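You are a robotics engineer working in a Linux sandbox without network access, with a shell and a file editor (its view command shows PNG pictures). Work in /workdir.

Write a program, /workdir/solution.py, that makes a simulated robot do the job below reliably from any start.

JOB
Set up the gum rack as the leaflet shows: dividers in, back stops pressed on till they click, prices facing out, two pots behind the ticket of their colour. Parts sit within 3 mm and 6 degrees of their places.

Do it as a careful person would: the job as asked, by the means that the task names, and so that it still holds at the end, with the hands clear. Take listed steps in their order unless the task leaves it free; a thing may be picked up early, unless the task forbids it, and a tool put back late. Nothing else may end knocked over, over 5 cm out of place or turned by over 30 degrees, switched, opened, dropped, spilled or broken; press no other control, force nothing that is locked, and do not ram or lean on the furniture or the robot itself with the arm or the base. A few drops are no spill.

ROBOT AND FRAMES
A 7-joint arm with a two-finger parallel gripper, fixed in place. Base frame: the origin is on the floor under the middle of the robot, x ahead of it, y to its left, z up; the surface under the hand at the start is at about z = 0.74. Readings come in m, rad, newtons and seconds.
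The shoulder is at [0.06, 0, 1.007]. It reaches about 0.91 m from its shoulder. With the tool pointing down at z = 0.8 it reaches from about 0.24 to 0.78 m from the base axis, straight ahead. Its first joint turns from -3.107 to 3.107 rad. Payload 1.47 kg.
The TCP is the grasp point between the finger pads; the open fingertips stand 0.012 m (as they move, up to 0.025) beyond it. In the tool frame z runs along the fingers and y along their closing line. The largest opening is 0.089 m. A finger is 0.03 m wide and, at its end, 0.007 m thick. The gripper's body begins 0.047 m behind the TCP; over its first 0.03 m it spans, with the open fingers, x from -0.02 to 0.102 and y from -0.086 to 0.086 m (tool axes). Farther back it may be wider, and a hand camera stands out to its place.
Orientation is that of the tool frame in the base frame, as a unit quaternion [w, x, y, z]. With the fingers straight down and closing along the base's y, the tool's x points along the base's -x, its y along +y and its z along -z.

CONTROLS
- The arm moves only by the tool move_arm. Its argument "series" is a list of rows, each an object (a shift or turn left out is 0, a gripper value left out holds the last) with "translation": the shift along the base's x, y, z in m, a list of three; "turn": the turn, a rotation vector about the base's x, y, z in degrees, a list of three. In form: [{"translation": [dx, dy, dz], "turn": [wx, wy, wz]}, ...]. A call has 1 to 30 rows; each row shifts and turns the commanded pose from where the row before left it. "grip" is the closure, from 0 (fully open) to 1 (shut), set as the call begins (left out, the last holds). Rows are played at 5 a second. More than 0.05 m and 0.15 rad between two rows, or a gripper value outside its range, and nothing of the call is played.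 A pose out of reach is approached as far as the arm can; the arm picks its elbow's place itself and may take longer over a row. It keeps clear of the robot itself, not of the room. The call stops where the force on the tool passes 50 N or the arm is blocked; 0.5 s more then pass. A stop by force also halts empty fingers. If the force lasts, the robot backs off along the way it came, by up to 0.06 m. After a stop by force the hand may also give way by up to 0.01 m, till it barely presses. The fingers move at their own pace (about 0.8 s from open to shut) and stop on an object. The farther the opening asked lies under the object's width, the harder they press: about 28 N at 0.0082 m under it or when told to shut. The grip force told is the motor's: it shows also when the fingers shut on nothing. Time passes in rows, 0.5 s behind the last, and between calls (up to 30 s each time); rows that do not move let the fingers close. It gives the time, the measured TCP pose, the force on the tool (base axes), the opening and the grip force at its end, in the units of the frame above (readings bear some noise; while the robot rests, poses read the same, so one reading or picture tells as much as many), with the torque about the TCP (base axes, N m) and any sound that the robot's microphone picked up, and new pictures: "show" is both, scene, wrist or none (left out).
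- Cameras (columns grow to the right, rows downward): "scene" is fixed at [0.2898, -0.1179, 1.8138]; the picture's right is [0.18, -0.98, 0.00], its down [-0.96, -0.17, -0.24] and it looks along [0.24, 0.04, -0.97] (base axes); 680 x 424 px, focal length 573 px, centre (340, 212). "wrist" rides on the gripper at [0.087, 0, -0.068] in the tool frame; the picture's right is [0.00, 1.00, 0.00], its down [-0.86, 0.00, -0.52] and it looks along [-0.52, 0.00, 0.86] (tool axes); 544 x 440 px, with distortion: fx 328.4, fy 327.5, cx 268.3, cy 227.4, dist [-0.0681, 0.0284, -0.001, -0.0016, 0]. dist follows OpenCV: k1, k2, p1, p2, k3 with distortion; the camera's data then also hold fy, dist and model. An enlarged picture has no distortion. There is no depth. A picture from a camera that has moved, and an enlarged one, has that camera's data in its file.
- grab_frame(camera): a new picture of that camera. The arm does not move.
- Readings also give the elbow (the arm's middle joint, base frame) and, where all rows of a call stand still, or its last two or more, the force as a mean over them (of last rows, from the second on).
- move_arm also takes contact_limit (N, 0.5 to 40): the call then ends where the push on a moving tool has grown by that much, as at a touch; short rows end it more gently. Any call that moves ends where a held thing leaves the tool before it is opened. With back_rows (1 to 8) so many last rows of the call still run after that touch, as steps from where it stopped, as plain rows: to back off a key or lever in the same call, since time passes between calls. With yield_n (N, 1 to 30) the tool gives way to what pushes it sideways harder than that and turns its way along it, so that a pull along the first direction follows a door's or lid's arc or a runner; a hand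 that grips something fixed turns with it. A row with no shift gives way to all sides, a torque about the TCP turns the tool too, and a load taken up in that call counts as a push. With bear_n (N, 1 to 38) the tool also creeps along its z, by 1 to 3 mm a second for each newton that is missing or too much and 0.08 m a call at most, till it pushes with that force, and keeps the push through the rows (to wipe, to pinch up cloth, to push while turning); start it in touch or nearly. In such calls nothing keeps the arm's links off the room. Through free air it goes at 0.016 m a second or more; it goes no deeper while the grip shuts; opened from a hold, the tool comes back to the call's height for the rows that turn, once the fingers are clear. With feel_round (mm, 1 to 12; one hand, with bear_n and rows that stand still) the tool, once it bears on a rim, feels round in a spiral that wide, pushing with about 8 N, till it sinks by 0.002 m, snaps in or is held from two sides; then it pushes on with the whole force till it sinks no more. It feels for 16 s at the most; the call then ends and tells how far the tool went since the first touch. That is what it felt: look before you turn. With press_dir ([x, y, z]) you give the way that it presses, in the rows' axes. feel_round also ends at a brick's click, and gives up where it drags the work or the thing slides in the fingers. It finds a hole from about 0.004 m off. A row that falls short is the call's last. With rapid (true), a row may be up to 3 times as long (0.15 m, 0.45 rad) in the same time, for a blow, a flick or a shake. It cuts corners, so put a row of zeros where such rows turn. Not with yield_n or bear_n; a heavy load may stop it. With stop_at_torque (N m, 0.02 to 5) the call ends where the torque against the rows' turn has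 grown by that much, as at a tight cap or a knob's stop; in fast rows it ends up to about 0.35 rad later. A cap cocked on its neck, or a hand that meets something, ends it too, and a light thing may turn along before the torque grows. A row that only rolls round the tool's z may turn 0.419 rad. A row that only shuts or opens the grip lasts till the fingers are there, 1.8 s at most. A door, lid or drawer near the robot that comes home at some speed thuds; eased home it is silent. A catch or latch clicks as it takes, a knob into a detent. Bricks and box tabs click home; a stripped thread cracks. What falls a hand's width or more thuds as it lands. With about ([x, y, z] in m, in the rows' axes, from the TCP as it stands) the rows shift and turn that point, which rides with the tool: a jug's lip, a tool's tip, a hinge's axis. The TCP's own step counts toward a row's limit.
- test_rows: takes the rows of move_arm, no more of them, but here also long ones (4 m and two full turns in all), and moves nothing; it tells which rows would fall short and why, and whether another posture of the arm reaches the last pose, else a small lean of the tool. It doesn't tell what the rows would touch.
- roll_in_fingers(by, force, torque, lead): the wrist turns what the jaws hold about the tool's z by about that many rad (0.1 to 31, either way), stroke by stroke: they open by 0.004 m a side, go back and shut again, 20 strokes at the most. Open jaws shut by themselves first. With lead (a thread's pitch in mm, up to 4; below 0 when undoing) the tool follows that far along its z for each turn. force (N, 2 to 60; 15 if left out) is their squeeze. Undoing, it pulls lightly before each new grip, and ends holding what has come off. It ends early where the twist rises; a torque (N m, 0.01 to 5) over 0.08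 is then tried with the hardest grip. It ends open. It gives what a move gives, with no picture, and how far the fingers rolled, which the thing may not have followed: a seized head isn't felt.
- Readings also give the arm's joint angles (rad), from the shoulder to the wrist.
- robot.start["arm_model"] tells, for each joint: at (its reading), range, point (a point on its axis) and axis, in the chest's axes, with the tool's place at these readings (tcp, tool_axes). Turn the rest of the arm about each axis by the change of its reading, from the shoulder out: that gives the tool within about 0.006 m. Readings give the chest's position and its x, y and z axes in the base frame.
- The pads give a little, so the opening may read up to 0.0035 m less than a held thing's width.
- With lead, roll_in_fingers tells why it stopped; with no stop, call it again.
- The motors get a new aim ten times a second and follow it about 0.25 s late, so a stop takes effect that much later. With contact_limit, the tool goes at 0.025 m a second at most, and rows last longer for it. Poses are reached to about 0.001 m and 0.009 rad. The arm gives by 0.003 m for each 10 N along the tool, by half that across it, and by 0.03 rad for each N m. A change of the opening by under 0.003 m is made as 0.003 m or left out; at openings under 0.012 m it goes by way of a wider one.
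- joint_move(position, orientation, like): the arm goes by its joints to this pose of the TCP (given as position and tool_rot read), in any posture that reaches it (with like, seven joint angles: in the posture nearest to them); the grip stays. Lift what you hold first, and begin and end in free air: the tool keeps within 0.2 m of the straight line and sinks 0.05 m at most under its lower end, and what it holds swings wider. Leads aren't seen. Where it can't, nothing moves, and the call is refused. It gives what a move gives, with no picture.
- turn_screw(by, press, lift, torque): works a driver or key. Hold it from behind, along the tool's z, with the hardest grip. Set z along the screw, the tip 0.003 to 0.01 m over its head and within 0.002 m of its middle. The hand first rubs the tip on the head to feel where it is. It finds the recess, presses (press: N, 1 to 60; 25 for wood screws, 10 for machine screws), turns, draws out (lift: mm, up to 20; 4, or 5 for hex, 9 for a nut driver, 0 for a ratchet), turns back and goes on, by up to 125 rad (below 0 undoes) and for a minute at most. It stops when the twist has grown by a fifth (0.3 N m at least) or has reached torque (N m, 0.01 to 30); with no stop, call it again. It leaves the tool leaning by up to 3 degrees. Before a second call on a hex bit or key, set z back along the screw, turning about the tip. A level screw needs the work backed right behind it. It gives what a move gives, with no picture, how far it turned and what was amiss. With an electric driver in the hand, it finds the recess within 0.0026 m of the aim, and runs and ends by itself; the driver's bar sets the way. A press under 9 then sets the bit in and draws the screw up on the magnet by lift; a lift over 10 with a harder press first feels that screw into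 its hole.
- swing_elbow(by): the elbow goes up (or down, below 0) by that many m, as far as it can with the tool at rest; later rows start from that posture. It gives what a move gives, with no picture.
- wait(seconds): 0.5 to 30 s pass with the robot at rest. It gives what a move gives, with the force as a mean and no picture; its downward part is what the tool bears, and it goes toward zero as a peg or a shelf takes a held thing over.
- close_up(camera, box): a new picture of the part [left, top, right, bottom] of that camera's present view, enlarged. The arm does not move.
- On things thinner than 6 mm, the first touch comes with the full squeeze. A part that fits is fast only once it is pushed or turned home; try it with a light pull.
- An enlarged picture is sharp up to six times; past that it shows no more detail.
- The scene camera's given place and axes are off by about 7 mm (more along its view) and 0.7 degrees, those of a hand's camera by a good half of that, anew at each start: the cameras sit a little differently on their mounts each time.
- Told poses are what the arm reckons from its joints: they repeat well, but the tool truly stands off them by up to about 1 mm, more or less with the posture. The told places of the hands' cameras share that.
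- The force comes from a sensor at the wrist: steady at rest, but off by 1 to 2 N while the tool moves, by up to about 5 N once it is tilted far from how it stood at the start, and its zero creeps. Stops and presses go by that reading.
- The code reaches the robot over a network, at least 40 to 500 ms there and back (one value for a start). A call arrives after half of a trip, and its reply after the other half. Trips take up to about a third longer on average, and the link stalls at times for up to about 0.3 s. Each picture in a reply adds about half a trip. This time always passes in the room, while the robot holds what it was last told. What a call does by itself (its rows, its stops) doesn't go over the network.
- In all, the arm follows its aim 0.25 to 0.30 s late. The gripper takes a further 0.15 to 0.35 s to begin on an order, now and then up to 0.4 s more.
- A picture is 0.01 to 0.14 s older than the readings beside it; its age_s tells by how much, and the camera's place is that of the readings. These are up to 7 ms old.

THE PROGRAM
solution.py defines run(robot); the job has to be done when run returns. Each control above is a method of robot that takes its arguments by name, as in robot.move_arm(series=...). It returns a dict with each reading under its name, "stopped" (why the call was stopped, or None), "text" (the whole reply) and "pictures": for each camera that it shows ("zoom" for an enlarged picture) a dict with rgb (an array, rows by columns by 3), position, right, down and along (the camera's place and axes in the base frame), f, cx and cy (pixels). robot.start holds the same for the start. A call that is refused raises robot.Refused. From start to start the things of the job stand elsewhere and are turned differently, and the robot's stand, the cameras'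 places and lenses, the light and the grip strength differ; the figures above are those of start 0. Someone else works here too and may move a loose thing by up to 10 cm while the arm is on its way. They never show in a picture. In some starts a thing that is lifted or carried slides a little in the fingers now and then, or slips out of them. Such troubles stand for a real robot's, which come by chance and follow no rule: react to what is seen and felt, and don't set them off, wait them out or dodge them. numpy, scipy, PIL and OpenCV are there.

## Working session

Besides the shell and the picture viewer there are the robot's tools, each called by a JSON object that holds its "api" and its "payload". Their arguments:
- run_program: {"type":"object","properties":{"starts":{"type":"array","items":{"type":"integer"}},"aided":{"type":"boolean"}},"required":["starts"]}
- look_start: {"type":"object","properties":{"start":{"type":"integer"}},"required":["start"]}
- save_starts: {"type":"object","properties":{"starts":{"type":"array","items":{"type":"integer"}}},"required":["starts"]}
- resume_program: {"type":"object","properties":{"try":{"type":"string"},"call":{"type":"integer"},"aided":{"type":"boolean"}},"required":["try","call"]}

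Start 0 reads:
time: 0.0
position: [0.2707, -0.3169, 0.9953]
tool_rot: [-0.001, 0.0, 1.0, 0.001]
contact_force: [0.0, 0.0, 0.0]
ft_torque: [0.0, 0.0, 0.0]
gripper_width: 0.0888
grip_force: 0.1
joint angles: [-0.988, -0.316, 0.002, 2.279, 0.0, 1.18, 2.157]
elbow: [0.0381, 0.0342, 1.3019]
chest position: [-0.0002, -0.0001, 1.007]
chest axes: [[1.0, -0.0002, 0.0], [0.0002, 1.0, 0.0], [0.0, 0.0, 1.0]]
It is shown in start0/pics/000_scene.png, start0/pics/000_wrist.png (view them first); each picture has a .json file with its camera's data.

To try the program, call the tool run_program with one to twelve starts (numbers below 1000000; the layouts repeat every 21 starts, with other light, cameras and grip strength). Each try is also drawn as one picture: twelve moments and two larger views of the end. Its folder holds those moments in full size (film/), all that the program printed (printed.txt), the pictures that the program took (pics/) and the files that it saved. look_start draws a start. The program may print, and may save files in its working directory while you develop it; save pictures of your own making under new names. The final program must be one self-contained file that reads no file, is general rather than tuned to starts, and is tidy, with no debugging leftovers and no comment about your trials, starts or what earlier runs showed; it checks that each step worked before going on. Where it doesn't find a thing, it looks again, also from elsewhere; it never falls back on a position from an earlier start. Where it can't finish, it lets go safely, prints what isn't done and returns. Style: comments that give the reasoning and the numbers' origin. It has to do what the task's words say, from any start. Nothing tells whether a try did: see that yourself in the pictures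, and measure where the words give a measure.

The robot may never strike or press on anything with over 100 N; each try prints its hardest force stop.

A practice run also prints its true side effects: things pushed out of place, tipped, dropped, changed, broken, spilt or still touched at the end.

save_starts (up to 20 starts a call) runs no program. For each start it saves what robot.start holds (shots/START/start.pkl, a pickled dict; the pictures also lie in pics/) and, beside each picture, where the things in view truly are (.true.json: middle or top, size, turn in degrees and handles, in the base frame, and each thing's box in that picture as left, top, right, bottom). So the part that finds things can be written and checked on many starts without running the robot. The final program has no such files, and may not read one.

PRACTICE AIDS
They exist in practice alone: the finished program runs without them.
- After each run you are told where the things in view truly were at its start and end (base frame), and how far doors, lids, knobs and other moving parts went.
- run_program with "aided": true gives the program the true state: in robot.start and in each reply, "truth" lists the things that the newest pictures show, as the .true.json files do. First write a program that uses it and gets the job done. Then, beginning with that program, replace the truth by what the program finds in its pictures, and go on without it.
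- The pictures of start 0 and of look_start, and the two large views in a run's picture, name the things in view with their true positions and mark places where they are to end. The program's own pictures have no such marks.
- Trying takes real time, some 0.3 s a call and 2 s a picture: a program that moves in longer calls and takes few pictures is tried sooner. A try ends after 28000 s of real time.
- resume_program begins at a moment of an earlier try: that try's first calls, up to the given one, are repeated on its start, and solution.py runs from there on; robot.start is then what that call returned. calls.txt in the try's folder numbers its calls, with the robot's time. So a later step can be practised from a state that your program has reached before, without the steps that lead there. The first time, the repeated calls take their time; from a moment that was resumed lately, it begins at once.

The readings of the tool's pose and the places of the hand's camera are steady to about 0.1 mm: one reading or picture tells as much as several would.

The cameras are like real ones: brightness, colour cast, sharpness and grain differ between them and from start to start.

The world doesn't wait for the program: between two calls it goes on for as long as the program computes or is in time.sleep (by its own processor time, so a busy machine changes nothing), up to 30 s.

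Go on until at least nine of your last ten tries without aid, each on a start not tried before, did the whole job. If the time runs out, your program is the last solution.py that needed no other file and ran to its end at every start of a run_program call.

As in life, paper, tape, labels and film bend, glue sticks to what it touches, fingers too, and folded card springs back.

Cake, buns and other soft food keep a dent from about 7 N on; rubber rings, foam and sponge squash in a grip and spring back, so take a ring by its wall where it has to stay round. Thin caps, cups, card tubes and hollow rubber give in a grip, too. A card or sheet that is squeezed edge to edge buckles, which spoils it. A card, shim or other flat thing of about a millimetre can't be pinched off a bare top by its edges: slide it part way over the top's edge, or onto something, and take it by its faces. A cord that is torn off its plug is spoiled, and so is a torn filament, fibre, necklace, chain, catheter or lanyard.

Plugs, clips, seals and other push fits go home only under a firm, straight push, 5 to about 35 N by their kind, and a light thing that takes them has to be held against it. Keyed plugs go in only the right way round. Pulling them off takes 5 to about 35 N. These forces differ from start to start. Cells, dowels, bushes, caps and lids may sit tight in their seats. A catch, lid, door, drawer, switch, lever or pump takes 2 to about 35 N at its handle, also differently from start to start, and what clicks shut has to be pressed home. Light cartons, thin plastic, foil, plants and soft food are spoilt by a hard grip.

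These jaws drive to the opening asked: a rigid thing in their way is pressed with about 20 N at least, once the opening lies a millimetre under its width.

```bash
cd /workdir; ls -laR . | head -50; cat start0/pics/*.json; nproc; free -g; python3 -V; pip list 2>/dev/null
```

```text
.:
total 16
drwxr-xr-x  4 agent agent 4096 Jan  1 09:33 .
drwxr-xr-x 22 root  root  4096 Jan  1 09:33 ..
drwxr-xr-x  2 agent agent 4096 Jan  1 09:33 pics
drwxr-xr-x  3 agent agent 4096 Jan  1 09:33 start0

./pics:
total 8
drwxr-xr-x 2 agent agent 4096 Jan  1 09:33 .
drwxr-xr-x 4 agent agent 4096 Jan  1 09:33 ..

./start0:
total 12
drwxr-xr-x 3 agent agent 4096 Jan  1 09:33 .
drwxr-xr-x 4 agent agent 4096 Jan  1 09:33 ..
drwxr-xr-x 2 agent agent 4096 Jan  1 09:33 pics

./start0/pics:
total 628
drwxr-xr-x 2 agent agent   4096 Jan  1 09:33 .
drwxr-xr-x 3 agent agent   4096 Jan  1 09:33 ..
-rw-r--r-- 1 agent agent    197 Jan  1  1970 000_scene.json
-rw-r--r-- 1 agent agent 348368 Jan  1  1970 000_scene.png
-rw-r--r-- 1 agent agent    272 Jan  1  1970 000_wrist.json
-rw-r--r-- 1 agent agent 273394 Jan  1  1970 000_wrist.png
{"position": [0.2898, -0.1179, 1.8138], "right": [0.1782, -0.984, 0.0], "down": [-0.9555, -0.1731, -0.2389], "along": [0.2351, 0.0426, -0.971], "f": 573.2, "cx": 340.0, "cy": 212.0, "age_s": 0.087}{"position": [0.1846, -0.3179, 1.0634], "right": [0.0009, 1.0, 0.0017], "down": [0.8577, -0.0016, 0.514], "along": [0.514, 0.001, -0.8577], "f": 328.4, "cx": 268.3, "cy": 227.4, "fy": 327.5, "dist": [-0.0681, 0.0284, -0.001, -0.0016, 0], "model": "radial", "age_s": 0.029}2
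               total        used        free      shared  buff/cache   available
Mem:               3           0           3           0           0           3
Swap:              0           0           0
Python 3.13.15
```

View /workdir/start0/pics/000_scene.png

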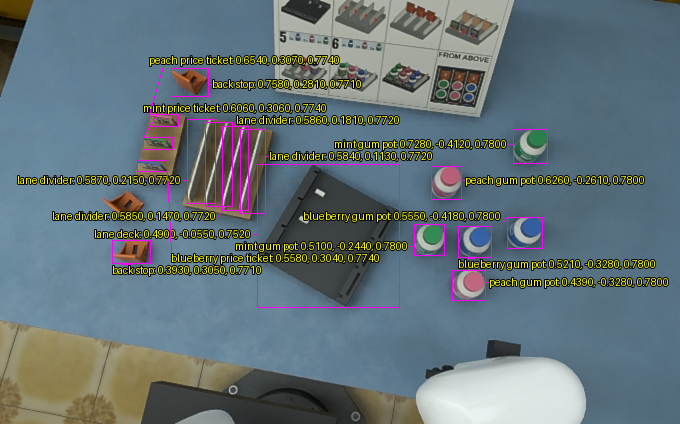

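View /workdir/start0/pics/000_wrist.png

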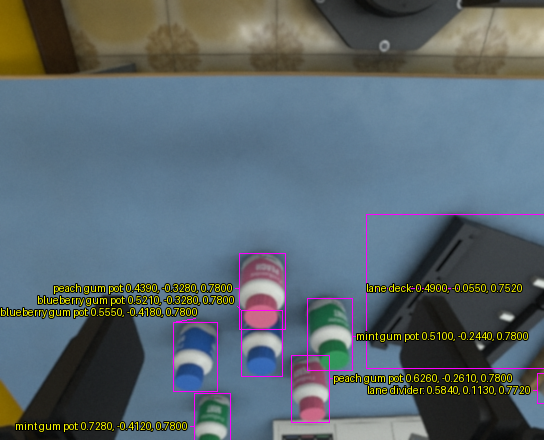

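{"api": "save_starts", "payload": {"starts": [0,1,2,3,4,5,6,7,8,9,10]}}

```text
shots/0: start.pkl, pics/000_scene.true.json, pics/000_wrist.true.json
shots/1: start.pkl, pics/000_scene.true.json, pics/000_wrist.true.json
shots/2: start.pkl, pics/000_scene.true.json, pics/000_wrist.true.json
shots/3: start.pkl, pics/000_scene.true.json, pics/000_wrist.true.json
shots/4: start.pkl, pics/000_scene.true.json, pics/000_wrist.true.json
shots/5: start.pkl, pics/000_scene.true.json, pics/000_wrist.true.json
shots/6: start.pkl, pics/000_scene.true.json, pics/000_wrist.true.json
shots/7: start.pkl, pics/000_scene.true.json, pics/000_wrist.true.json
shots/8: start.pkl, pics/000_scene.true.json, pics/000_wrist.true.json
shots/9: start.pkl, pics/000_scene.true.json, pics/000_wrist.true.json
shots/10: start.pkl, pics/000_scene.true.json, pics/000_wrist.true.json
```

```bash
cd /workdir; python3 -c "
import numpy, scipy, PIL, cv2
print(numpy.__version__, scipy.__version__, PIL.__version__, cv2.__version__)"; python3 -c "import matplotlib" ; python3 -c "import sklearn"; ls -R shots | head -40
```

```text
2.3.5 1.16.1 12.3.0 4.12.0
shots:
0
1
10
2
3
4
5
6
7
8
9

shots/0:
pics
start.pkl

shots/0/pics:
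000_scene.json
000_scene.png
000_scene.true.json
000_wrist.json
000_wrist.png
000_wrist.true.json

shots/1:
pics
start.pkl

shots/1/pics:
000_scene.json
000_scene.png
000_scene.true.json
000_wrist.json
000_wrist.png
000_wrist.true.json

shots/10:
pics
start.pklTraceback (most recent call last):
  File "<string>", line 1, in <module>
    import matplotlib
ModuleNotFoundError: No module named 'matplotlib'
Traceback (most recent call last):
  File "<string>", line 1, in <module>
    import sklearn
ModuleNotFoundError: No module named 'sklearn'
```

```bash
cd /workdir; cat shots/0/pics/000_scene.true.json; echo; python3 -c "
import pickle
d=pickle.load(open('shots/0/start.pkl','rb'))
for k,v in d.items():
    if k!='pictures': print(k, v)
for k,v in d['pictures'].items():
    print(k,{a:(b if a!='rgb' else (b.shape,b.dtype)) for a,b in v.items()})
"
python3 -c "
from PIL import Image
W=Image.new('RGB',(680*3,424*4))
for i in range(11):
    W.paste(Image.open(f'shots/{i}/pics/000_scene.png'),((i%3)*680,(i//3)*424))
W.save('/tmp/m.png')
"
```

```text
{"time_s": 0.0, "things": [{"name": "lane deck", "centre": [0.49, -0.055, 0.752], "size": [0.208, 0.193, 0.025], "yaw": -19.0, "tilt": 0, "foot_top_z": [0.74, 0.765], "box": [257, 164, 399, 307]}, {"name": "lane divider", "centre": [0.587, 0.215, 0.772], "size": [0.004, 0.166, 0.044], "yaw": -92.0, "tilt": 0, "foot_top_z": [0.75, 0.794], "box": [187, 119, 215, 203]}, {"name": "lane divider", "centre": [0.586, 0.181, 0.772], "size": [0.004, 0.166, 0.044], "yaw": -92.0, "tilt": 0, "foot_top_z": [0.75, 0.794], "box": [205, 122, 232, 206]}, {"name": "lane divider", "centre": [0.585, 0.147, 0.772], "size": [0.004, 0.166, 0.044], "yaw": -92.0, "tilt": 0, "foot_top_z": [0.75, 0.794], "box": [222, 126, 248, 210]}, {"name": "lane divider",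 "centre": [0.584, 0.113, 0.772], "size": [0.004, 0.166, 0.044], "yaw": -92.0, "tilt": 0, "foot_top_z": [0.75, 0.794], "box": [240, 129, 265, 213]}, {"name": "mint price ticket", "centre": [0.606, 0.306, 0.774], "size": [0.046, 0.004, 0.048], "yaw": -89.0, "tilt": 0, "foot_top_z": [0.75, 0.798], "box": [143, 137, 172, 149]}, {"name": "mint gum pot", "centre": [0.728, -0.412, 0.78], "size": [0.05, 0.05, 0.081], "yaw": -10.0, "tilt": 0, "foot_top_z": [0.74, 0.821], "box": [513, 129, 547, 163]}, {"name": "mint gum pot", "centre": [0.51, -0.244, 0.78], "size": [0.05, 0.05, 0.081], "yaw": -36.0, "tilt": 0, "foot_top_z": [0.74, 0.821], "box": [414, 224, 444, 255]}, {"name": "peach price ticket", "centre": [0.654, 0.307, 0.774], "size": [0.046, 0.004, 0.048], "yaw": -89.0, "tilt": 0, "foot_top_z": [0.75, 0.798], "box": [149, 114, 178, 126]}, {"name": "peach gum pot", "centre": [0.626, -0.261, 0.78], "size": [0.05, 0.05, 0.081], "yaw": 33.0, "tilt": 0, "foot_top_z": [0.74, 0.821], "box": [431, 166, 461, 199]}, {"name": "peach gum pot", "centre": [0.439, -0.328, 0.78], "size": [0.05, 0.05, 0.081], "yaw": -16.0, "tilt": 0, "foot_top_z": [0.74, 0.821], "box": [452, 270, 485, 300]}, {"name": "blueberry price ticket", "centre": [0.558, 0.304, 0.774], "size": [0.046, 0.004, 0.048], "yaw": -89.0, "tilt": 0, "foot_top_z": [0.75, 0.798], "box": [137, 160, 167, 171]}, {"name": "blueberry gum pot", "centre": [0.555, -0.418, 0.78], "size": [0.05, 0.05, 0.081], "yaw": 72.0, "tilt": 0, "foot_top_z": [0.74, 0.821], "box": [507, 217, 542, 248]}, {"name": "blueberry gum pot", "centre": [0.521, -0.328, 0.78], "size": [0.05, 0.05, 0.081], "yaw": 21.0, "tilt": 0, "foot_top_z": [0.74, 0.821], "box": [458, 226, 491, 257]}, {"name": "back stop", "centre": [0.393, 0.305, 0.771], "size": [0.044, 0.041,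 0.062], "yaw": -84.0, "tilt": 0, "foot_top_z": [0.74, 0.802], "box": [112, 240, 150, 263]}, {"name": "back stop", "centre": [0.758, 0.281, 0.771], "size": [0.044, 0.041, 0.062], "yaw": -111.0, "tilt": 0, "foot_top_z": [0.74, 0.802], "box": [171, 68, 208, 96]}]}
stopped None
text time: 0.0
position: [0.2707, -0.3169, 0.9953]
tool_rot: [-0.001, 0.0, 1.0, 0.001]
contact_force: [0.0, 0.0, 0.0]
ft_torque: [0.0, 0.0, 0.0]
gripper_width: 0.0888
grip_force: 0.1
joint angles: [-0.988, -0.316, 0.002, 2.279, 0.0, 1.18, 2.157]
elbow: [0.0381, 0.0342, 1.3019]
chest position: [-0.0002, -0.0001, 1.007]
chest axes: [[1.0, -0.0002, 0.0], [0.0002, 1.0, 0.0], [0.0, 0.0, 1.0]]
time 0.0
position [0.2707, -0.3169, 0.9953]
tool_rot [-0.001, 0.0, 1.0, 0.001]
contact_force [0.0, 0.0, 0.0]
ft_torque [0.0, 0.0, 0.0]
gripper_width 0.0888
grip_force 0.1
joint angles [-0.988, -0.316, 0.002, 2.279, 0.0, 1.18, 2.157]
elbow [0.0381, 0.0342, 1.3019]
chest position [-0.0002, -0.0001, 1.007]
chest axes [[1.0, -0.0002, 0.0], [0.0002, 1.0, 0.0], [0.0, 0.0, 1.0]]
arm_model {'at': [-0.98716, -0.31521, 0.00262, 2.2787, 0.00087, 1.18054, 2.15688], 'range': [[-3.05433, 3.05433], [-2.02458, 2.05949], [-3.05433, 3.05433], [-0.05236, 3.15905], [-3.05433, 3.05433], [-1.65806, 3.10669], [-3.05433, 3.05433]], 'point': [[0.06, 0.0, 0.0], [0.06, 0.0, 0.0], [0.0099, 0.0758, 0.2786], [0.0376, 0.0342, 0.2948], [0.229, -0.2541, 0.2354], [0.229, -0.2541, 0.2354], [0.2708, -0.3173, 0.1382]], 'axis': [[0.0, 0.0, 1.0], [0.8345, 0.5511, 0.0], [-0.1708, 0.2587, 0.9507], [0.8331, 0.5531, -0.0008], [0.5108, -0.7699, -0.3826], [0.8333, 0.5529, 0.0], [-0.0014, 0.002, -1.0]], 'slides': [False, False, False, False, False, False, False], 'tcp': [0.2706, -0.317, -0.0116], 'tool_axes': [[-1.0, 0.0003, 0.0014], [0.0004, 1.0, 0.002], [-0.0014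, 0.002, -1.0]]}
scene {'position': array([ 0.2898, -0.1179,  1.8138]), 'right': array([ 0.1782, -0.984 ,  0.    ]), 'down': array([-0.9555, -0.1731, -0.2389]), 'along': array([ 0.2351,  0.0426, -0.971 ]), 'f': 573.2, 'cx': 340.0, 'cy': 212.0, 'age_s': 0.087, 'rgb': ((424, 680, 3), dtype('uint8'))}
wrist {'position': array([ 0.1846, -0.3179,  1.0634]), 'right': array([9.0e-04, 1.0e+00, 1.7e-03]), 'down': array([ 0.8577, -0.0016,  0.514 ]), 'along': array([ 0.514 ,  0.001 , -0.8577]), 'f': 328.4, 'cx': 268.3, 'cy': 227.4, 'fy': 327.5, 'dist': array([-0.0681,  0.0284, -0.001 , -0.0016,  0.    ]), 'model': 'radial', 'age_s': 0.029, 'rgb': ((440, 544, 3), dtype('uint8'))}
```

View /tmp/m.png

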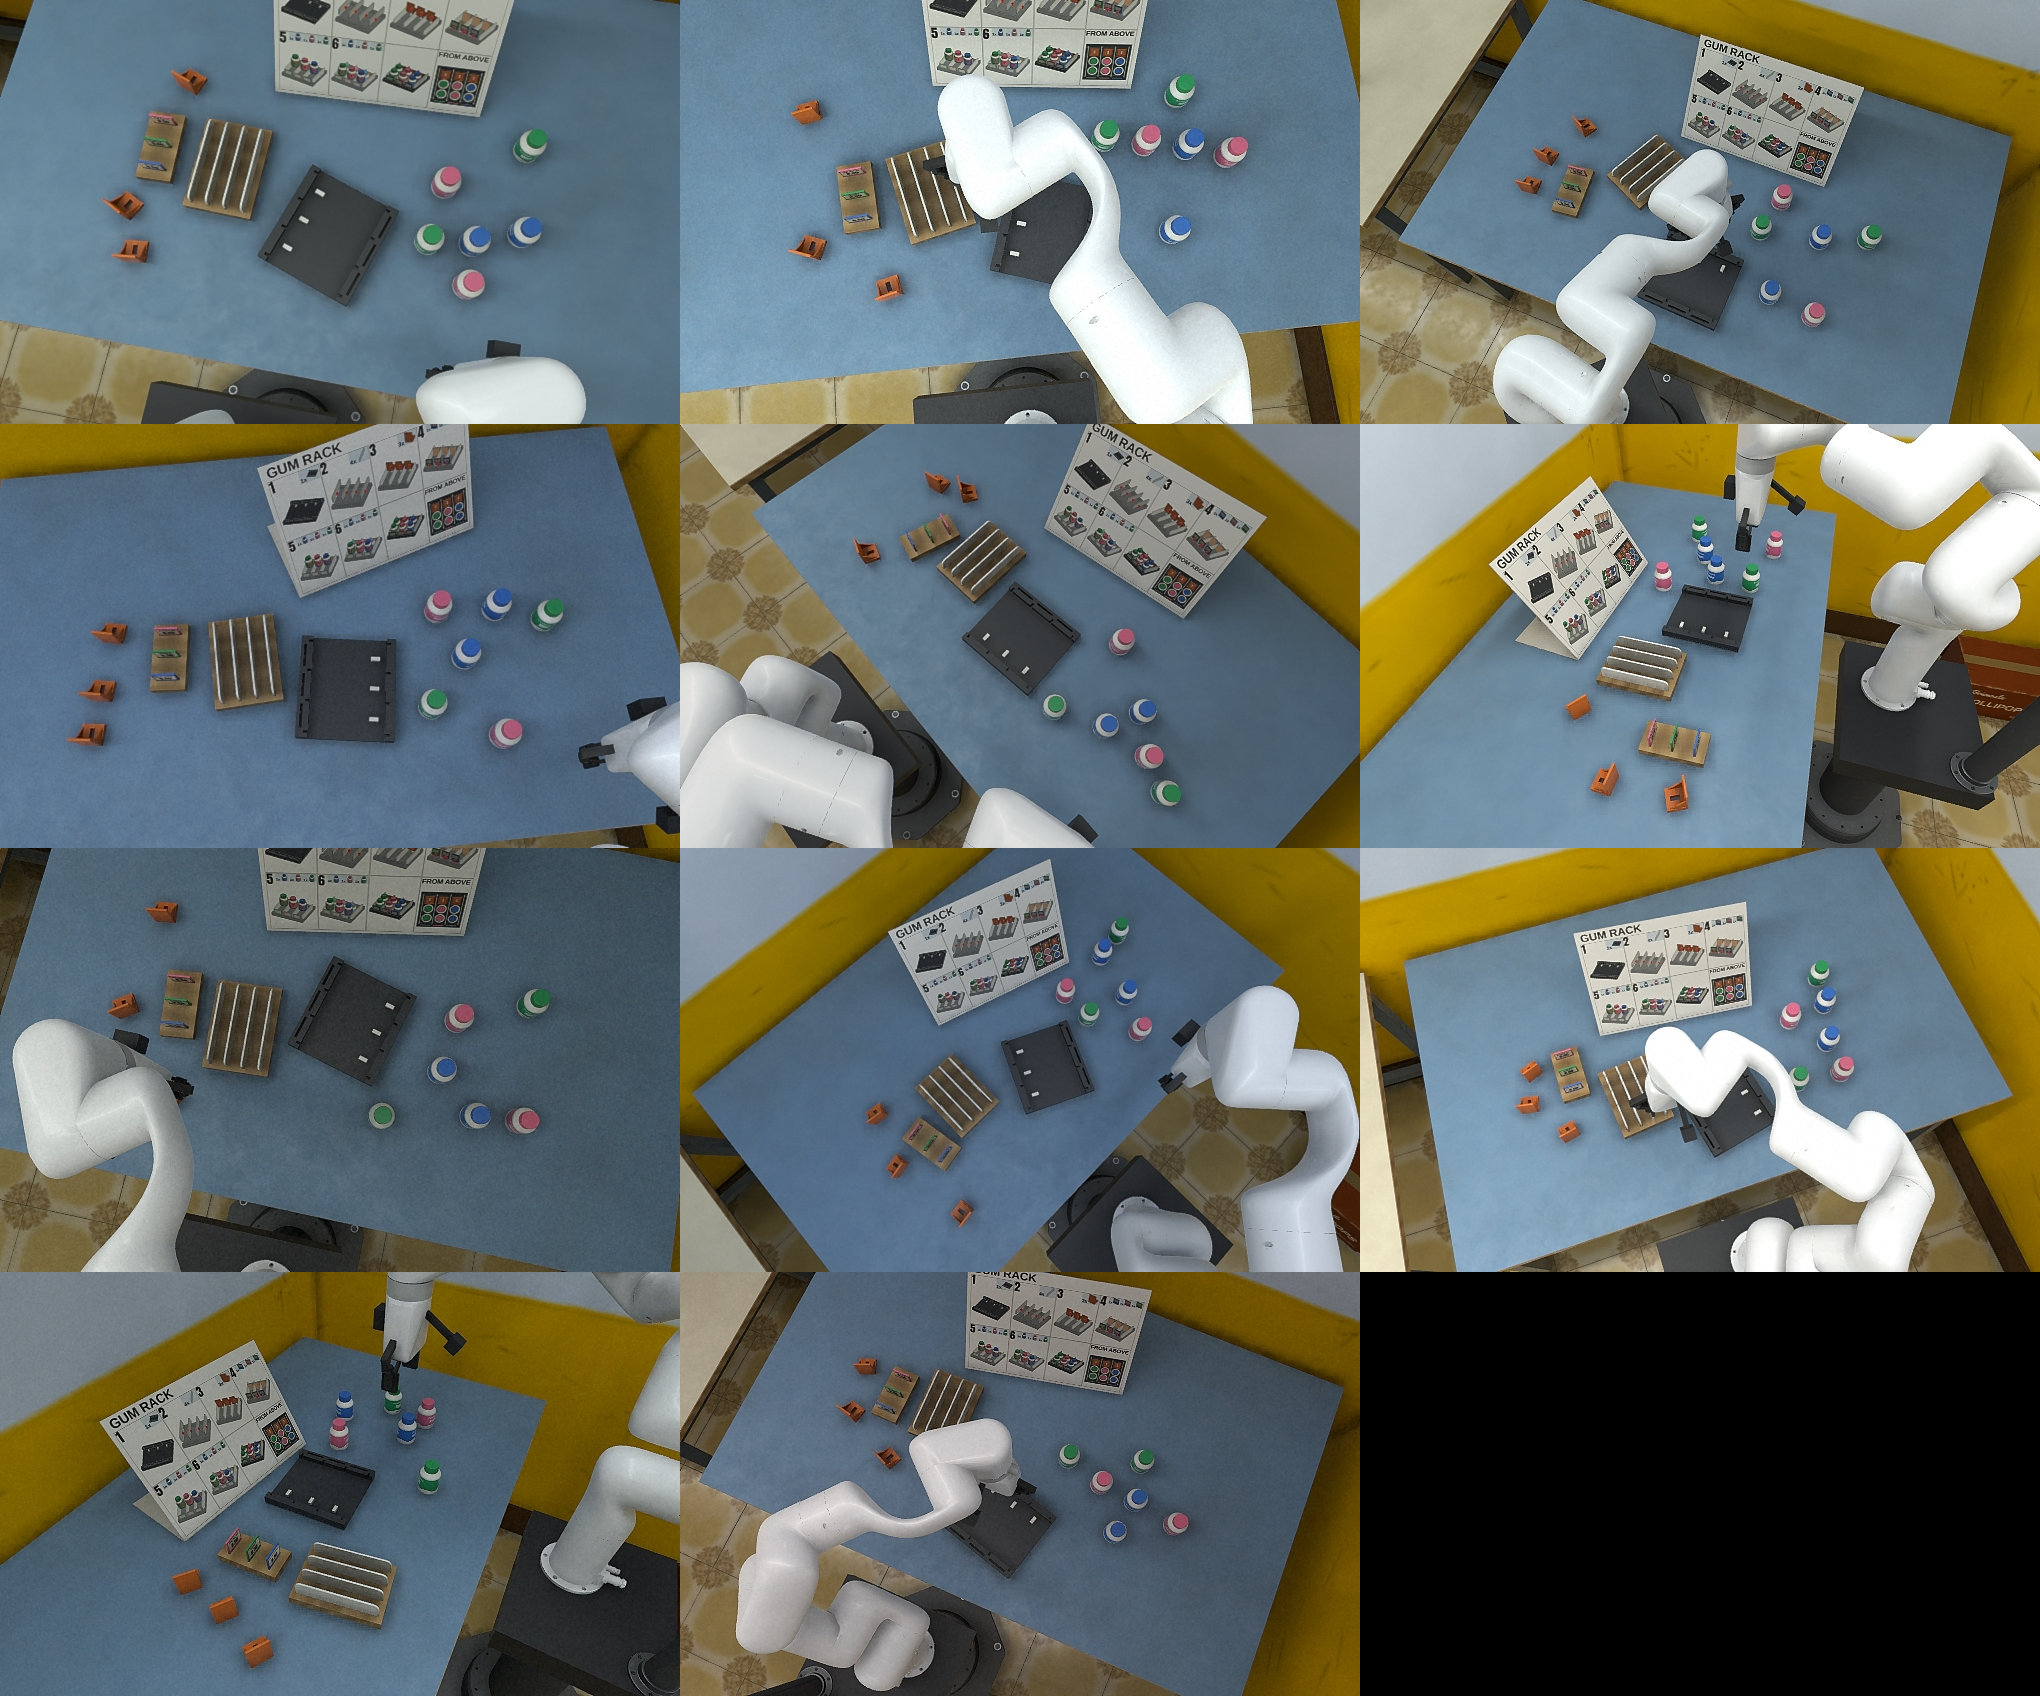

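```bash
cd /workdir; python3 -c "
import json,pickle
for i in range(11):
    d=pickle.load(open(f'shots/{i}/start.pkl','rb'))
    print('==',i,d['position'],d['tool_rot'],d['joint angles'],d['chest position'],d['chest axes'][0], d['arm_model']['point'][0])
    print('   scene',d['pictures']['scene']['position'],d['pictures']['scene']['f'],d['pictures']['scene'].get('dist'),'wrist',d['pictures']['wrist']['f'],d['pictures']['wrist']['rgb'].shape)
    seen={}
    for c in ['scene','wrist']:
        for t in json.load(open(f'shots/{i}/pics/000_{c}.true.json'))['things']:
            seen[(t['name'],tuple(t['centre']))]=t
    for k in sorted(seen):
        t=seen[k]; print('  ',t['name'],t['centre'],t['size'],t['yaw'],t['foot_top_z'], {a:b for a,b in t.items() if a not in ('name','centre','size','yaw','tilt','foot_top_z','box')} or '')
"
```

```text
== 0 [0.2707, -0.3169, 0.9953] [-0.001, 0.0, 1.0, 0.001] [-0.988, -0.316, 0.002, 2.279, 0.0, 1.18, 2.157] [-0.0002, -0.0001, 1.007] [1.0, -0.0002, 0.0] [0.06, 0.0, 0.0]
   scene [ 0.2898 -0.1179  1.8138] 573.2 None wrist 328.4 (440, 544, 3)
   back stop [0.393, 0.305, 0.771] [0.044, 0.041, 0.062] -84.0 [0.74, 0.802] 
   back stop [0.758, 0.281, 0.771] [0.044, 0.041, 0.062] -111.0 [0.74, 0.802] 
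   blueberry gum pot [0.521, -0.328, 0.78] [0.05, 0.05, 0.081] 21.0 [0.74, 0.821] 
   blueberry gum pot [0.555, -0.418, 0.78] [0.05, 0.05, 0.081] 72.0 [0.74, 0.821] 
   blueberry price ticket [0.558, 0.304, 0.774] [0.046, 0.004, 0.048] -89.0 [0.75, 0.798] 
   lane deck [0.49, -0.055, 0.752] [0.208, 0.193, 0.025] -19.0 [0.74, 0.765] 
   lane divider [0.584, 0.113, 0.772] [0.004, 0.166, 0.044] -92.0 [0.75, 0.794] 
   lane divider [0.585, 0.147, 0.772] [0.004, 0.166, 0.044] -92.0 [0.75, 0.794] 
   lane divider [0.586, 0.181, 0.772] [0.004, 0.166, 0.044] -92.0 [0.75, 0.794] 
   lane divider [0.587, 0.215, 0.772] [0.004, 0.166, 0.044] -92.0 [0.75, 0.794] 
   mint gum pot [0.51, -0.244, 0.78] [0.05, 0.05, 0.081] -36.0 [0.74, 0.821] 
   mint gum pot [0.728, -0.412, 0.78] [0.05, 0.05, 0.081] -10.0 [0.74, 0.821] 
   mint price ticket [0.606, 0.306, 0.774] [0.046, 0.004, 0.048] -89.0 [0.75, 0.798] 
   peach gum pot [0.439, -0.328, 0.78] [0.05, 0.05, 0.081] -16.0 [0.74, 0.821] 
   peach gum pot [0.626, -0.261, 0.78] [0.05, 0.05, 0.081] 33.0 [0.74, 0.821] 
   peach price ticket [0.654, 0.307, 0.774] [0.046, 0.004, 0.048] -89.0 [0.75, 0.798] 
== 1 [0.5186, 0.0273, 1.0292] [0.0, -0.001, 1.0, -0.002] [1.655, -0.52, -1.319, 1.908, -0.513, 1.4, -2.676] [0.0001, 0.0, 1.0069] [1.0, -0.0002, 0.0] [0.06, 0.0, 0.0]
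   scene [0.2944 0.0067 1.869 ] 564.7 None wrist 328.4 (440, 544, 3)
   back stop [0.38, 0.246, 0.771] [0.044, 0.041, 0.062] -77.0 [0.74, 0.802] 
   back stop [0.762, 0.392, 0.771] [0.044, 0.041, 0.062] -78.0 [0.74, 0.802] 
   blueberry gum pot [0.434, -0.326, 0.78] [0.05, 0.05, 0.081] 4.0 [0.74, 0.821] 
   blueberry gum pot [0.605, -0.38, 0.78] [0.05, 0.05, 0.081] 50.0 [0.74, 0.821] 
   blueberry price ticket [0.519, 0.293, 0.774] [0.046, 0.004, 0.048] -86.0 [0.75, 0.798] 
   lane deck [0.462, -0.078, 0.752] [0.208, 0.193, 0.025] -18.0 [0.74, 0.765] 
   lane divider [0.553, 0.2, 0.772] [0.004, 0.166, 0.044] -77.0 [0.75, 0.794] 
   lane divider [0.561, 0.167, 0.772] [0.004, 0.166, 0.044] -77.0 [0.75, 0.794] 
   lane divider [0.568, 0.134, 0.772] [0.004, 0.166, 0.044] -77.0 [0.75, 0.794] 
   lane divider [0.576, 0.101, 0.772] [0.004, 0.166, 0.044] -77.0 [0.75, 0.794] 
   mint gum pot [0.64, -0.215, 0.78] [0.05, 0.05, 0.081] -16.0 [0.74, 0.821] 
   mint gum pot [0.719, -0.38, 0.78] [0.05, 0.05, 0.081] 14.0 [0.74, 0.821] 
   mint price ticket [0.567, 0.296, 0.774] [0.046, 0.004, 0.048] -86.0 [0.75, 0.798] 
   peach gum pot [0.579, -0.462, 0.78] [0.05, 0.05, 0.081] 1.0 [0.74, 0.821] 
   peach gum pot [0.621, -0.296, 0.78] [0.05, 0.05, 0.081] 25.0 [0.74, 0.821] 
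   peach price ticket [0.615, 0.3, 0.774] [0.046, 0.004, 0.048] -86.0 [0.75, 0.798] 
== 2 [0.2962, -0.3667, 0.9941] [0.001, 0.0, 1.0, 0.0] [-0.963, -0.129, -0.033, 2.105, -0.003, 1.164, 2.147] [-0.0001, 0.0, 1.007] [1.0, 0.0002, 0.0] [0.06, 0.0, 0.0]
   scene [-0.1238 -0.1764  2.1642] 582.5 None wrist 328.4 (440, 544, 3)
   back stop [0.675, -0.016, 0.771] [0.044, 0.041, 0.062] -129.0 [0.74, 0.802] 
   back stop [0.786, -0.212, 0.771] [0.044, 0.041, 0.062] -163.0 [0.74, 0.802] 
   blueberry gum pot [0.146, -0.475, 0.78] [0.05, 0.05, 0.081] 8.0 [0.74, 0.821] 
   blueberry gum pot [0.223, -0.656, 0.78] [0.05, 0.05, 0.081] 16.0 [0.74, 0.821] 
   blueberry price ticket [0.572, -0.086, 0.774] [0.046, 0.004, 0.048] -129.0 [0.75, 0.798] 
   lane deck [0.259, -0.311, 0.752] [0.208, 0.193, 0.025] -137.0 [0.74, 0.765] 
   lane divider [0.535, -0.341, 0.772] [0.004, 0.166, 0.044] -160.0 [0.75, 0.794] 
   lane divider [0.567, -0.33, 0.772] [0.004, 0.166, 0.044] -160.0 [0.75, 0.794] 
   lane divider [0.599, -0.318, 0.772] [0.004, 0.166, 0.044] -160.0 [0.75, 0.794] 
   lane divider [0.631, -0.306, 0.772] [0.004, 0.166, 0.044] -160.0 [0.75, 0.794] 
   mint gum pot [0.173, -0.771, 0.78] [0.05, 0.05, 0.081] -28.0 [0.74, 0.821] 
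   mint gum pot [0.308, -0.528, 0.78] [0.05, 0.05, 0.081] -82.0 [0.74, 0.821] 
   mint price ticket [0.61, -0.116, 0.774] [0.046, 0.004, 0.048] -129.0 [0.75, 0.798] 
   peach gum pot [0.054, -0.547, 0.78] [0.05, 0.05, 0.081] -49.0 [0.74, 0.821] 
   peach gum pot [0.362, -0.615, 0.78] [0.05, 0.05, 0.081] -16.0 [0.74, 0.821] 
   peach price ticket [0.647, -0.146, 0.774] [0.046, 0.004, 0.048] -129.0 [0.75, 0.798] 
== 3 [0.331, -0.3462, 1.029] [0.0, 0.0, 1.0, 0.0] [-0.883, -0.131, -0.023, 2.005, -0.003, 1.267, 2.238] [-0.0001, 0.0001, 1.0069] [1.0, -0.0002, 0.0] [0.06, 0.0, 0.0]
   scene [0.2709 0.0611 1.8384] 554.0 None wrist 328.4 (440, 544, 3)
   back stop [0.496, 0.528, 0.771] [0.044, 0.041, 0.062] -98.0 [0.74, 0.802] 
   back stop [0.705, 0.492, 0.771] [0.044, 0.041, 0.062] -103.0 [0.74, 0.802] 
   blueberry gum pot [0.576, -0.224, 0.78] [0.05, 0.05, 0.081] 32.0 [0.74, 0.821] 
   blueberry gum pot [0.674, -0.305, 0.78] [0.05, 0.05, 0.081] 53.0 [0.74, 0.821] 
   blueberry price ticket [0.589, 0.377, 0.774] [0.046, 0.004, 0.048] -94.0 [0.75, 0.798] 
   lane deck [0.536, 0.022, 0.752] [0.208, 0.193, 0.025] 171.0 [0.74, 0.765] 
   lane divider [0.611, 0.273, 0.772] [0.004, 0.166, 0.044] -87.0 [0.75, 0.794] 
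   lane divider [0.613, 0.239, 0.772] [0.004, 0.166, 0.044] -87.0 [0.75, 0.794] 
   lane divider [0.615, 0.205, 0.772] [0.004, 0.166, 0.044] -87.0 [0.75, 0.794] 
   lane divider [0.616, 0.171, 0.772] [0.004, 0.166, 0.044] -87.0 [0.75, 0.794] 
   mint gum pot [0.482, -0.14, 0.78] [0.05, 0.05, 0.081] -34.0 [0.74, 0.821] 
   mint gum pot [0.641, -0.403, 0.78] [0.05, 0.05, 0.081] -22.0 [0.74, 0.821] 
   mint price ticket [0.637, 0.374, 0.774] [0.046, 0.004, 0.048] -94.0 [0.75, 0.798] 
   peach gum pot [0.411, -0.269, 0.78] [0.05, 0.05, 0.081] -33.0 [0.74, 0.821] 
   peach gum pot [0.682, -0.184, 0.78] [0.05, 0.05, 0.081] 2.0 [0.74, 0.821] 
   peach price ticket [0.685, 0.371, 0.774] [0.046, 0.004, 0.048] -94.0 [0.75, 0.798] 
== 4 [0.2878, -0.4129, 1.0365] [0.0, 0.0, 1.0, 0.0] [-1.068, -0.026, 0.002, 1.869, 0.0, 1.299, 2.075] [0.0001, 0.0002, 1.007] [1.0, -0.0002, 0.0] [0.06, 0.0, 0.0]
   scene [ 0.3082 -0.3106  1.8161] 460.7 None wrist 328.4 (440, 544, 3)
   back stop [0.388, 0.36, 0.771] [0.044, 0.041, 0.062] -110.0 [0.74, 0.802] 
   back stop [0.65, 0.406, 0.771] [0.044, 0.041, 0.062] -76.0 [0.74, 0.802] 
   blueberry gum pot [0.529, -0.348, 0.78] [0.05, 0.05, 0.081] 20.0 [0.74, 0.821] 
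   blueberry gum pot [0.613, -0.38, 0.78] [0.05, 0.05, 0.081] 75.0 [0.74, 0.821] 
   blueberry price ticket [0.482, 0.3, 0.774] [0.046, 0.004, 0.048] -101.0 [0.75, 0.798] 
   lane deck [0.528, -0.065, 0.752] [0.208, 0.193, 0.025] 98.0 [0.74, 0.765] 
   lane divider [0.583, 0.202, 0.772] [0.004, 0.166, 0.044] -86.0 [0.75, 0.794] 
   lane divider [0.585, 0.169, 0.772] [0.004, 0.166, 0.044] -86.0 [0.75, 0.794] 
   lane divider [0.588, 0.135, 0.772] [0.004, 0.166, 0.044] -86.0 [0.75, 0.794] 
   lane divider [0.591, 0.101, 0.772] [0.004, 0.166, 0.044] -86.0 [0.75, 0.794] 
   mint gum pot [0.472, -0.242, 0.78] [0.05, 0.05, 0.081] -2.0 [0.74, 0.821] 
   mint gum pot [0.527, -0.533, 0.78] [0.05, 0.05, 0.081] -81.0 [0.74, 0.821] 
   mint price ticket [0.529, 0.291, 0.774] [0.046, 0.004, 0.048] -101.0 [0.75, 0.798] 
   peach gum pot [0.554, -0.457, 0.78] [0.05, 0.05, 0.081] 5.0 [0.74, 0.821] 
   peach gum pot [0.694, -0.234, 0.78] [0.05, 0.05, 0.081] -4.0 [0.74, 0.821] 
   peach price ticket [0.577, 0.281, 0.774] [0.046, 0.004, 0.048] -101.0 [0.75, 0.798] 
== 5 [0.4517, -0.1017, 1.0349] [-0.001, -0.002, 1.0, 0.0] [-1.719, -0.771, 1.072, 2.058, 0.658, 1.531, 2.307] [-0.0001, -0.0001, 1.007] [1.0, -0.0002, 0.0] [0.06, 0.0, 0.0]
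   scene [0.3508 0.6484 1.5323] 394.7 None wrist 328.4 (440, 544, 3)
   back stop [0.466, 0.389, 0.771] [0.044, 0.041, 0.062] -63.0 [0.74, 0.802] 
   back stop [0.744, 0.258, 0.771] [0.044, 0.041, 0.062] -125.0 [0.74, 0.802] 
   blueberry gum pot [0.558, -0.273, 0.78] [0.05, 0.05, 0.081] -129.0 [0.74, 0.821] 
   blueberry gum pot [0.615, -0.36, 0.78] [0.05, 0.05, 0.081] 51.0 [0.74, 0.821] 
   blueberry price ticket [0.456, 0.28, 0.774] [0.046, 0.004, 0.048] -87.0 [0.75, 0.798] 
   lane deck [0.532, -0.104, 0.752] [0.208, 0.193, 0.025] -1.0 [0.74, 0.765] 
   lane divider [0.641, 0.166, 0.772] [0.004, 0.166, 0.044] -89.0 [0.75, 0.794] 
   lane divider [0.642, 0.064, 0.772] [0.004, 0.166, 0.044] -89.0 [0.75, 0.794] 
   lane divider [0.642, 0.098, 0.772] [0.004, 0.166, 0.044] -89.0 [0.75, 0.794] 
   lane divider [0.642, 0.132, 0.772] [0.004, 0.166, 0.044] -89.0 [0.75, 0.794] 
   mint gum pot [0.45, -0.265, 0.78] [0.05, 0.05, 0.081] -14.0 [0.74, 0.821] 
   mint gum pot [0.665, -0.468, 0.78] [0.05, 0.05, 0.081] -8.0 [0.74, 0.821] 
   mint price ticket [0.503, 0.283, 0.774] [0.046, 0.004, 0.048] -87.0 [0.75, 0.798] 
   peach gum pot [0.408, -0.449, 0.78] [0.05, 0.05, 0.081] -158.0 [0.74, 0.821] 
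   peach gum pot [0.699, -0.199, 0.78] [0.05, 0.05, 0.081] 25.0 [0.74, 0.821] 
   peach price ticket [0.551, 0.285, 0.774] [0.046, 0.004, 0.048] -87.0 [0.75, 0.798] 
== 6 [0.4057, 0.2144, 1.0437] [0.0, 0.001, 1.0, 0.0] [0.981, -0.265, -0.375, 2.075, -0.099, 1.316, -2.498] [0.0001, 0.0002, 1.007] [1.0, -0.0002, 0.0] [0.06, 0.0, 0.0]
   scene [ 0.3812 -0.0684  1.822 ] 528.6 None wrist 328.4 (440, 544, 3)
   back stop [0.398, 0.272, 0.771] [0.044, 0.041, 0.062] -117.0 [0.74, 0.802] 
   back stop [0.774, 0.384, 0.771] [0.044, 0.041, 0.062] -83.0 [0.74, 0.802] 
   blueberry gum pot [0.48, -0.333, 0.78] [0.05, 0.05, 0.081] 2.0 [0.74, 0.821] 
   blueberry gum pot [0.556, -0.253, 0.78] [0.05, 0.05, 0.081] 17.0 [0.74, 0.821] 
   blueberry price ticket [0.535, 0.293, 0.774] [0.046, 0.004, 0.048] -84.0 [0.75, 0.798] 
   lane deck [0.623, -0.056, 0.752] [0.208, 0.193, 0.025] 165.0 [0.74, 0.765] 
   lane divider [0.557, 0.213, 0.772] [0.004, 0.166, 0.044] -87.0 [0.75, 0.794] 
   lane divider [0.56, 0.179, 0.772] [0.004, 0.166, 0.044] -87.0 [0.75, 0.794] 
   lane divider [0.562, 0.145, 0.772] [0.004, 0.166, 0.044] -87.0 [0.75, 0.794] 
   lane divider [0.564, 0.111, 0.772] [0.004, 0.166, 0.044] -87.0 [0.75, 0.794] 
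   mint gum pot [0.442, -0.151, 0.78] [0.05, 0.05, 0.081] 1.0 [0.74, 0.821] 
   mint gum pot [0.73, -0.41, 0.78] [0.05, 0.05, 0.081] -2.0 [0.74, 0.821] 
   mint price ticket [0.583, 0.298, 0.774] [0.046, 0.004, 0.048] -84.0 [0.75, 0.798] 
   peach gum pot [0.49, -0.425, 0.78] [0.05, 0.05, 0.081] -31.0 [0.74, 0.821] 
   peach gum pot [0.669, -0.268, 0.78] [0.05, 0.05, 0.081] 30.0 [0.74, 0.821] 
   peach price ticket [0.631, 0.303, 0.774] [0.046, 0.004, 0.048] -84.0 [0.75, 0.798] 
== 7 [0.2746, -0.2293, 1.0871] [-0.001, -0.001, 1.0, 0.0] [-0.812, -0.553, -0.005, 2.203, -0.003, 1.494, 2.325] [-0.0001, 0.0001, 1.007] [1.0, -0.0002, 0.0] [0.06, 0.0, 0.0]
   scene [0.3514 0.1128 1.8308] 409.7 None wrist 328.4 (440, 544, 3)
   back stop [0.383, 0.295, 0.771] [0.044, 0.041, 0.062] -82.0 [0.74, 0.802] 
   back stop [0.722, 0.292, 0.771] [0.044, 0.041, 0.062] -95.0 [0.74, 0.802] 
   blueberry gum pot [0.49, -0.423, 0.78] [0.05, 0.05, 0.081] 39.0 [0.74, 0.821] 
   blueberry gum pot [0.622, -0.466, 0.78] [0.05, 0.05, 0.081] 59.0 [0.74, 0.821] 
   blueberry price ticket [0.514, 0.229, 0.774] [0.046, 0.004, 0.048] -79.0 [0.75, 0.798] 
   lane deck [0.499, -0.119, 0.752] [0.208, 0.193, 0.025] -25.0 [0.74, 0.765] 
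   lane divider [0.609, 0.158, 0.772] [0.004, 0.166, 0.044] -90.0 [0.75, 0.794] 
   lane divider [0.61, 0.056, 0.772] [0.004, 0.166, 0.044] -90.0 [0.75, 0.794] 
   lane divider [0.61, 0.09, 0.772] [0.004, 0.166, 0.044] -90.0 [0.75, 0.794] 
   lane divider [0.61, 0.124, 0.772] [0.004, 0.166, 0.044] -90.0 [0.75, 0.794] 
   mint gum pot [0.519, -0.302, 0.78] [0.05, 0.05, 0.081] -54.0 [0.74, 0.821] 
   mint gum pot [0.634, -0.55, 0.78] [0.05, 0.05, 0.081] 1.0 [0.74, 0.821] 
   mint price ticket [0.561, 0.238, 0.774] [0.046, 0.004, 0.048] -79.0 [0.75, 0.798] 
   peach gum pot [0.392, -0.37, 0.78] [0.05, 0.05, 0.081] -14.0 [0.74, 0.821] 
   peach gum pot [0.611, -0.305, 0.78] [0.05, 0.05, 0.081] 26.0 [0.74, 0.821] 
   peach price ticket [0.608, 0.247, 0.774] [0.046, 0.004, 0.048] -79.0 [0.75, 0.798] 
== 8 [0.3813, 0.09, 1.0657] [0.0, 0.0, 1.0, 0.001] [1.124, -0.648, -0.614, 2.208, -0.356, 1.492, -2.501] [-0.0001, 0.0002, 1.0069] [1.0, -0.0002, 0.0] [0.06, 0.0, 0.0]
   scene [0.0363 0.1582 2.1732] 582.5 None wrist 328.4 (440, 544, 3)
   back stop [0.489, 0.344, 0.771] [0.044, 0.041, 0.062] -77.0 [0.74, 0.802] 
   back stop [0.677, 0.398, 0.771] [0.044, 0.041, 0.062] -68.0 [0.74, 0.802] 
   blueberry gum pot [0.508, -0.365, 0.78] [0.05, 0.05, 0.081] -156.0 [0.74, 0.821] 
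   blueberry gum pot [0.614, -0.401, 0.78] [0.05, 0.05, 0.081] 33.0 [0.74, 0.821] 
   blueberry price ticket [0.586, 0.302, 0.774] [0.046, 0.004, 0.048] -89.0 [0.75, 0.798] 
   lane deck [0.432, -0.054, 0.752] [0.208, 0.193, 0.025] -168.0 [0.74, 0.765] 
   lane divider [0.52, 0.21, 0.772] [0.004, 0.166, 0.044] -84.0 [0.75, 0.794] 
   lane divider [0.523, 0.176, 0.772] [0.004, 0.166, 0.044] -84.0 [0.75, 0.794] 
   lane divider [0.527, 0.142, 0.772] [0.004, 0.166, 0.044] -84.0 [0.75, 0.794] 
   lane divider [0.53, 0.109, 0.772] [0.004, 0.166, 0.044] -84.0 [0.75, 0.794] 
   mint gum pot [0.429, -0.247, 0.78] [0.05, 0.05, 0.081] 95.0 [0.74, 0.821] 
   mint gum pot [0.696, -0.416, 0.78] [0.05, 0.05, 0.081] 14.0 [0.74, 0.821] 
   mint price ticket [0.634, 0.303, 0.774] [0.046, 0.004, 0.048] -89.0 [0.75, 0.798] 
   peach gum pot [0.418, -0.365, 0.78] [0.05, 0.05, 0.081] -82.0 [0.74, 0.821] 
   peach gum pot [0.601, -0.295, 0.78] [0.05, 0.05, 0.081] 13.0 [0.74, 0.821] 
   peach price ticket [0.682, 0.304, 0.774] [0.046, 0.004, 0.048] -89.0 [0.75, 0.798] 
== 9 [0.488, -0.0052, 1.0769] [0.0, 0.001, 1.0, 0.001] [1.503, -0.637, -1.119, 1.876, -0.564, 1.576, -2.669] [0.0, 0.0001, 1.0071] [1.0, -0.0002, 0.0] [0.06, 0.0, 0.0]
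   scene [0.2349 0.699  1.5186] 430.0 None wrist 328.4 (440, 544, 3)
   back stop [0.633, 0.431, 0.771] [0.044, 0.041, 0.062] -125.0 [0.74, 0.802] 
   back stop [0.736, 0.417, 0.771] [0.044, 0.041, 0.062] -128.0 [0.74, 0.802] 
   blueberry gum pot [0.533, -0.229, 0.78] [0.05, 0.05, 0.081] 13.0 [0.74, 0.821] 
   blueberry gum pot [0.733, -0.238, 0.78] [0.05, 0.05, 0.081] 50.0 [0.74, 0.821] 
   blueberry price ticket [0.607, 0.299, 0.774] [0.046, 0.004, 0.048] -85.0 [0.75, 0.798] 
   lane deck [0.636, 0.057, 0.752] [0.208, 0.193, 0.025] 4.0 [0.74, 0.765] 
   lane divider [0.446, 0.321, 0.772] [0.004, 0.166, 0.044] -79.0 [0.75, 0.794] 
   lane divider [0.453, 0.288, 0.772] [0.004, 0.166, 0.044] -79.0 [0.75, 0.794] 
   lane divider [0.459, 0.255, 0.772] [0.004, 0.166, 0.044] -79.0 [0.75, 0.794] 
   lane divider [0.466, 0.221, 0.772] [0.004, 0.166, 0.044] -79.0 [0.75, 0.794] 
   mint gum pot [0.41, -0.078, 0.78] [0.05, 0.05, 0.081] -152.0 [0.74, 0.821] 
   mint gum pot [0.623, -0.34, 0.78] [0.05, 0.05, 0.081] -21.0 [0.74, 0.821] 
   mint price ticket [0.655, 0.303, 0.774] [0.046, 0.004, 0.048] -85.0 [0.75, 0.798] 
   peach gum pot [0.511, -0.319, 0.78] [0.05, 0.05, 0.081] -11.0 [0.74, 0.821] 
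   peach gum pot [0.683, -0.115, 0.78] [0.05, 0.05, 0.081] 16.0 [0.74, 0.821] 
   peach price ticket [0.703, 0.308, 0.774] [0.046, 0.004, 0.048] -85.0 [0.75, 0.798] 
== 10 [0.4586, -0.0624, 1.08] [0.0, 0.0, 1.0, 0.0] [-1.658, -0.764, 1.025, 1.934, 0.635, 1.651, 2.412] [-0.0, 0.0, 1.007] [1.0, -0.0002, 0.0] [0.06, 0.0, 0.0]
   scene [ 0.2531 -0.1978  2.1882] 582.5 None wrist 328.4 (440, 544, 3)
   back stop [0.468, 0.248, 0.771] [0.044, 0.041, 0.062] -114.0 [0.74, 0.802] 
   back stop [0.671, 0.412, 0.771] [0.044, 0.041, 0.062] -67.0 [0.74, 0.802] 
   blueberry gum pot [0.515, -0.348, 0.78] [0.05, 0.05, 0.081] 44.0 [0.74, 0.821] 
   blueberry gum pot [0.609, -0.367, 0.78] [0.05, 0.05, 0.081] -6.0 [0.74, 0.821] 
   blueberry price ticket [0.578, 0.306, 0.774] [0.046, 0.004, 0.048] -91.0 [0.75, 0.798] 
   lane deck [0.428, -0.077, 0.752] [0.208, 0.193, 0.025] -105.0 [0.74, 0.765] 
   lane divider [0.641, 0.219, 0.772] [0.004, 0.166, 0.044] -89.0 [0.75, 0.794] 
   lane divider [0.642, 0.185, 0.772] [0.004, 0.166, 0.044] -89.0 [0.75, 0.794] 
   lane divider [0.643, 0.117, 0.772] [0.004, 0.166, 0.044] -89.0 [0.75, 0.794] 
   lane divider [0.643, 0.151, 0.772] [0.004, 0.166, 0.044] -89.0 [0.75, 0.794] 
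   mint gum pot [0.648, -0.173, 0.78] [0.05, 0.05, 0.081] -19.0 [0.74, 0.821] 
   mint gum pot [0.708, -0.347, 0.78] [0.05, 0.05, 0.081] -7.0 [0.74, 0.821] 
   mint price ticket [0.626, 0.305, 0.774] [0.046, 0.004, 0.048] -91.0 [0.75, 0.798] 
   peach gum pot [0.593, -0.478, 0.78] [0.05, 0.05, 0.081] -19.0 [0.74, 0.821] 
   peach gum pot [0.617, -0.272, 0.78] [0.05, 0.05, 0.081] 11.0 [0.74, 0.821] 
   peach price ticket [0.674, 0.305, 0.774] [0.046, 0.004, 0.048] -91.0 [0.75, 0.798] 
```

{"api": "look_start", "payload": {"start": 3}}

```text
time: 0.0
position: [0.331, -0.3462, 1.029]
tool_rot: [0.0, 0.0, 1.0, 0.0]
contact_force: [0.0, 0.0, 0.0]
ft_torque: [0.0, 0.0, 0.0]
gripper_width: 0.0888
grip_force: 0.1
joint angles: [-0.883, -0.131, -0.023, 2.005, -0.003, 1.267, 2.238]
elbow: [0.0679, -0.0111, 1.304]
chest position: [-0.0001, 0.0001, 1.0069]
chest axes: [[1.0, -0.0002, 0.0], [0.0002, 1.0, 0.0], [0.0, 0.0, 1.0]]
pictures: runs/002_start3/pics/000_scene.png, runs/002_start3/pics/000_wrist.png
```

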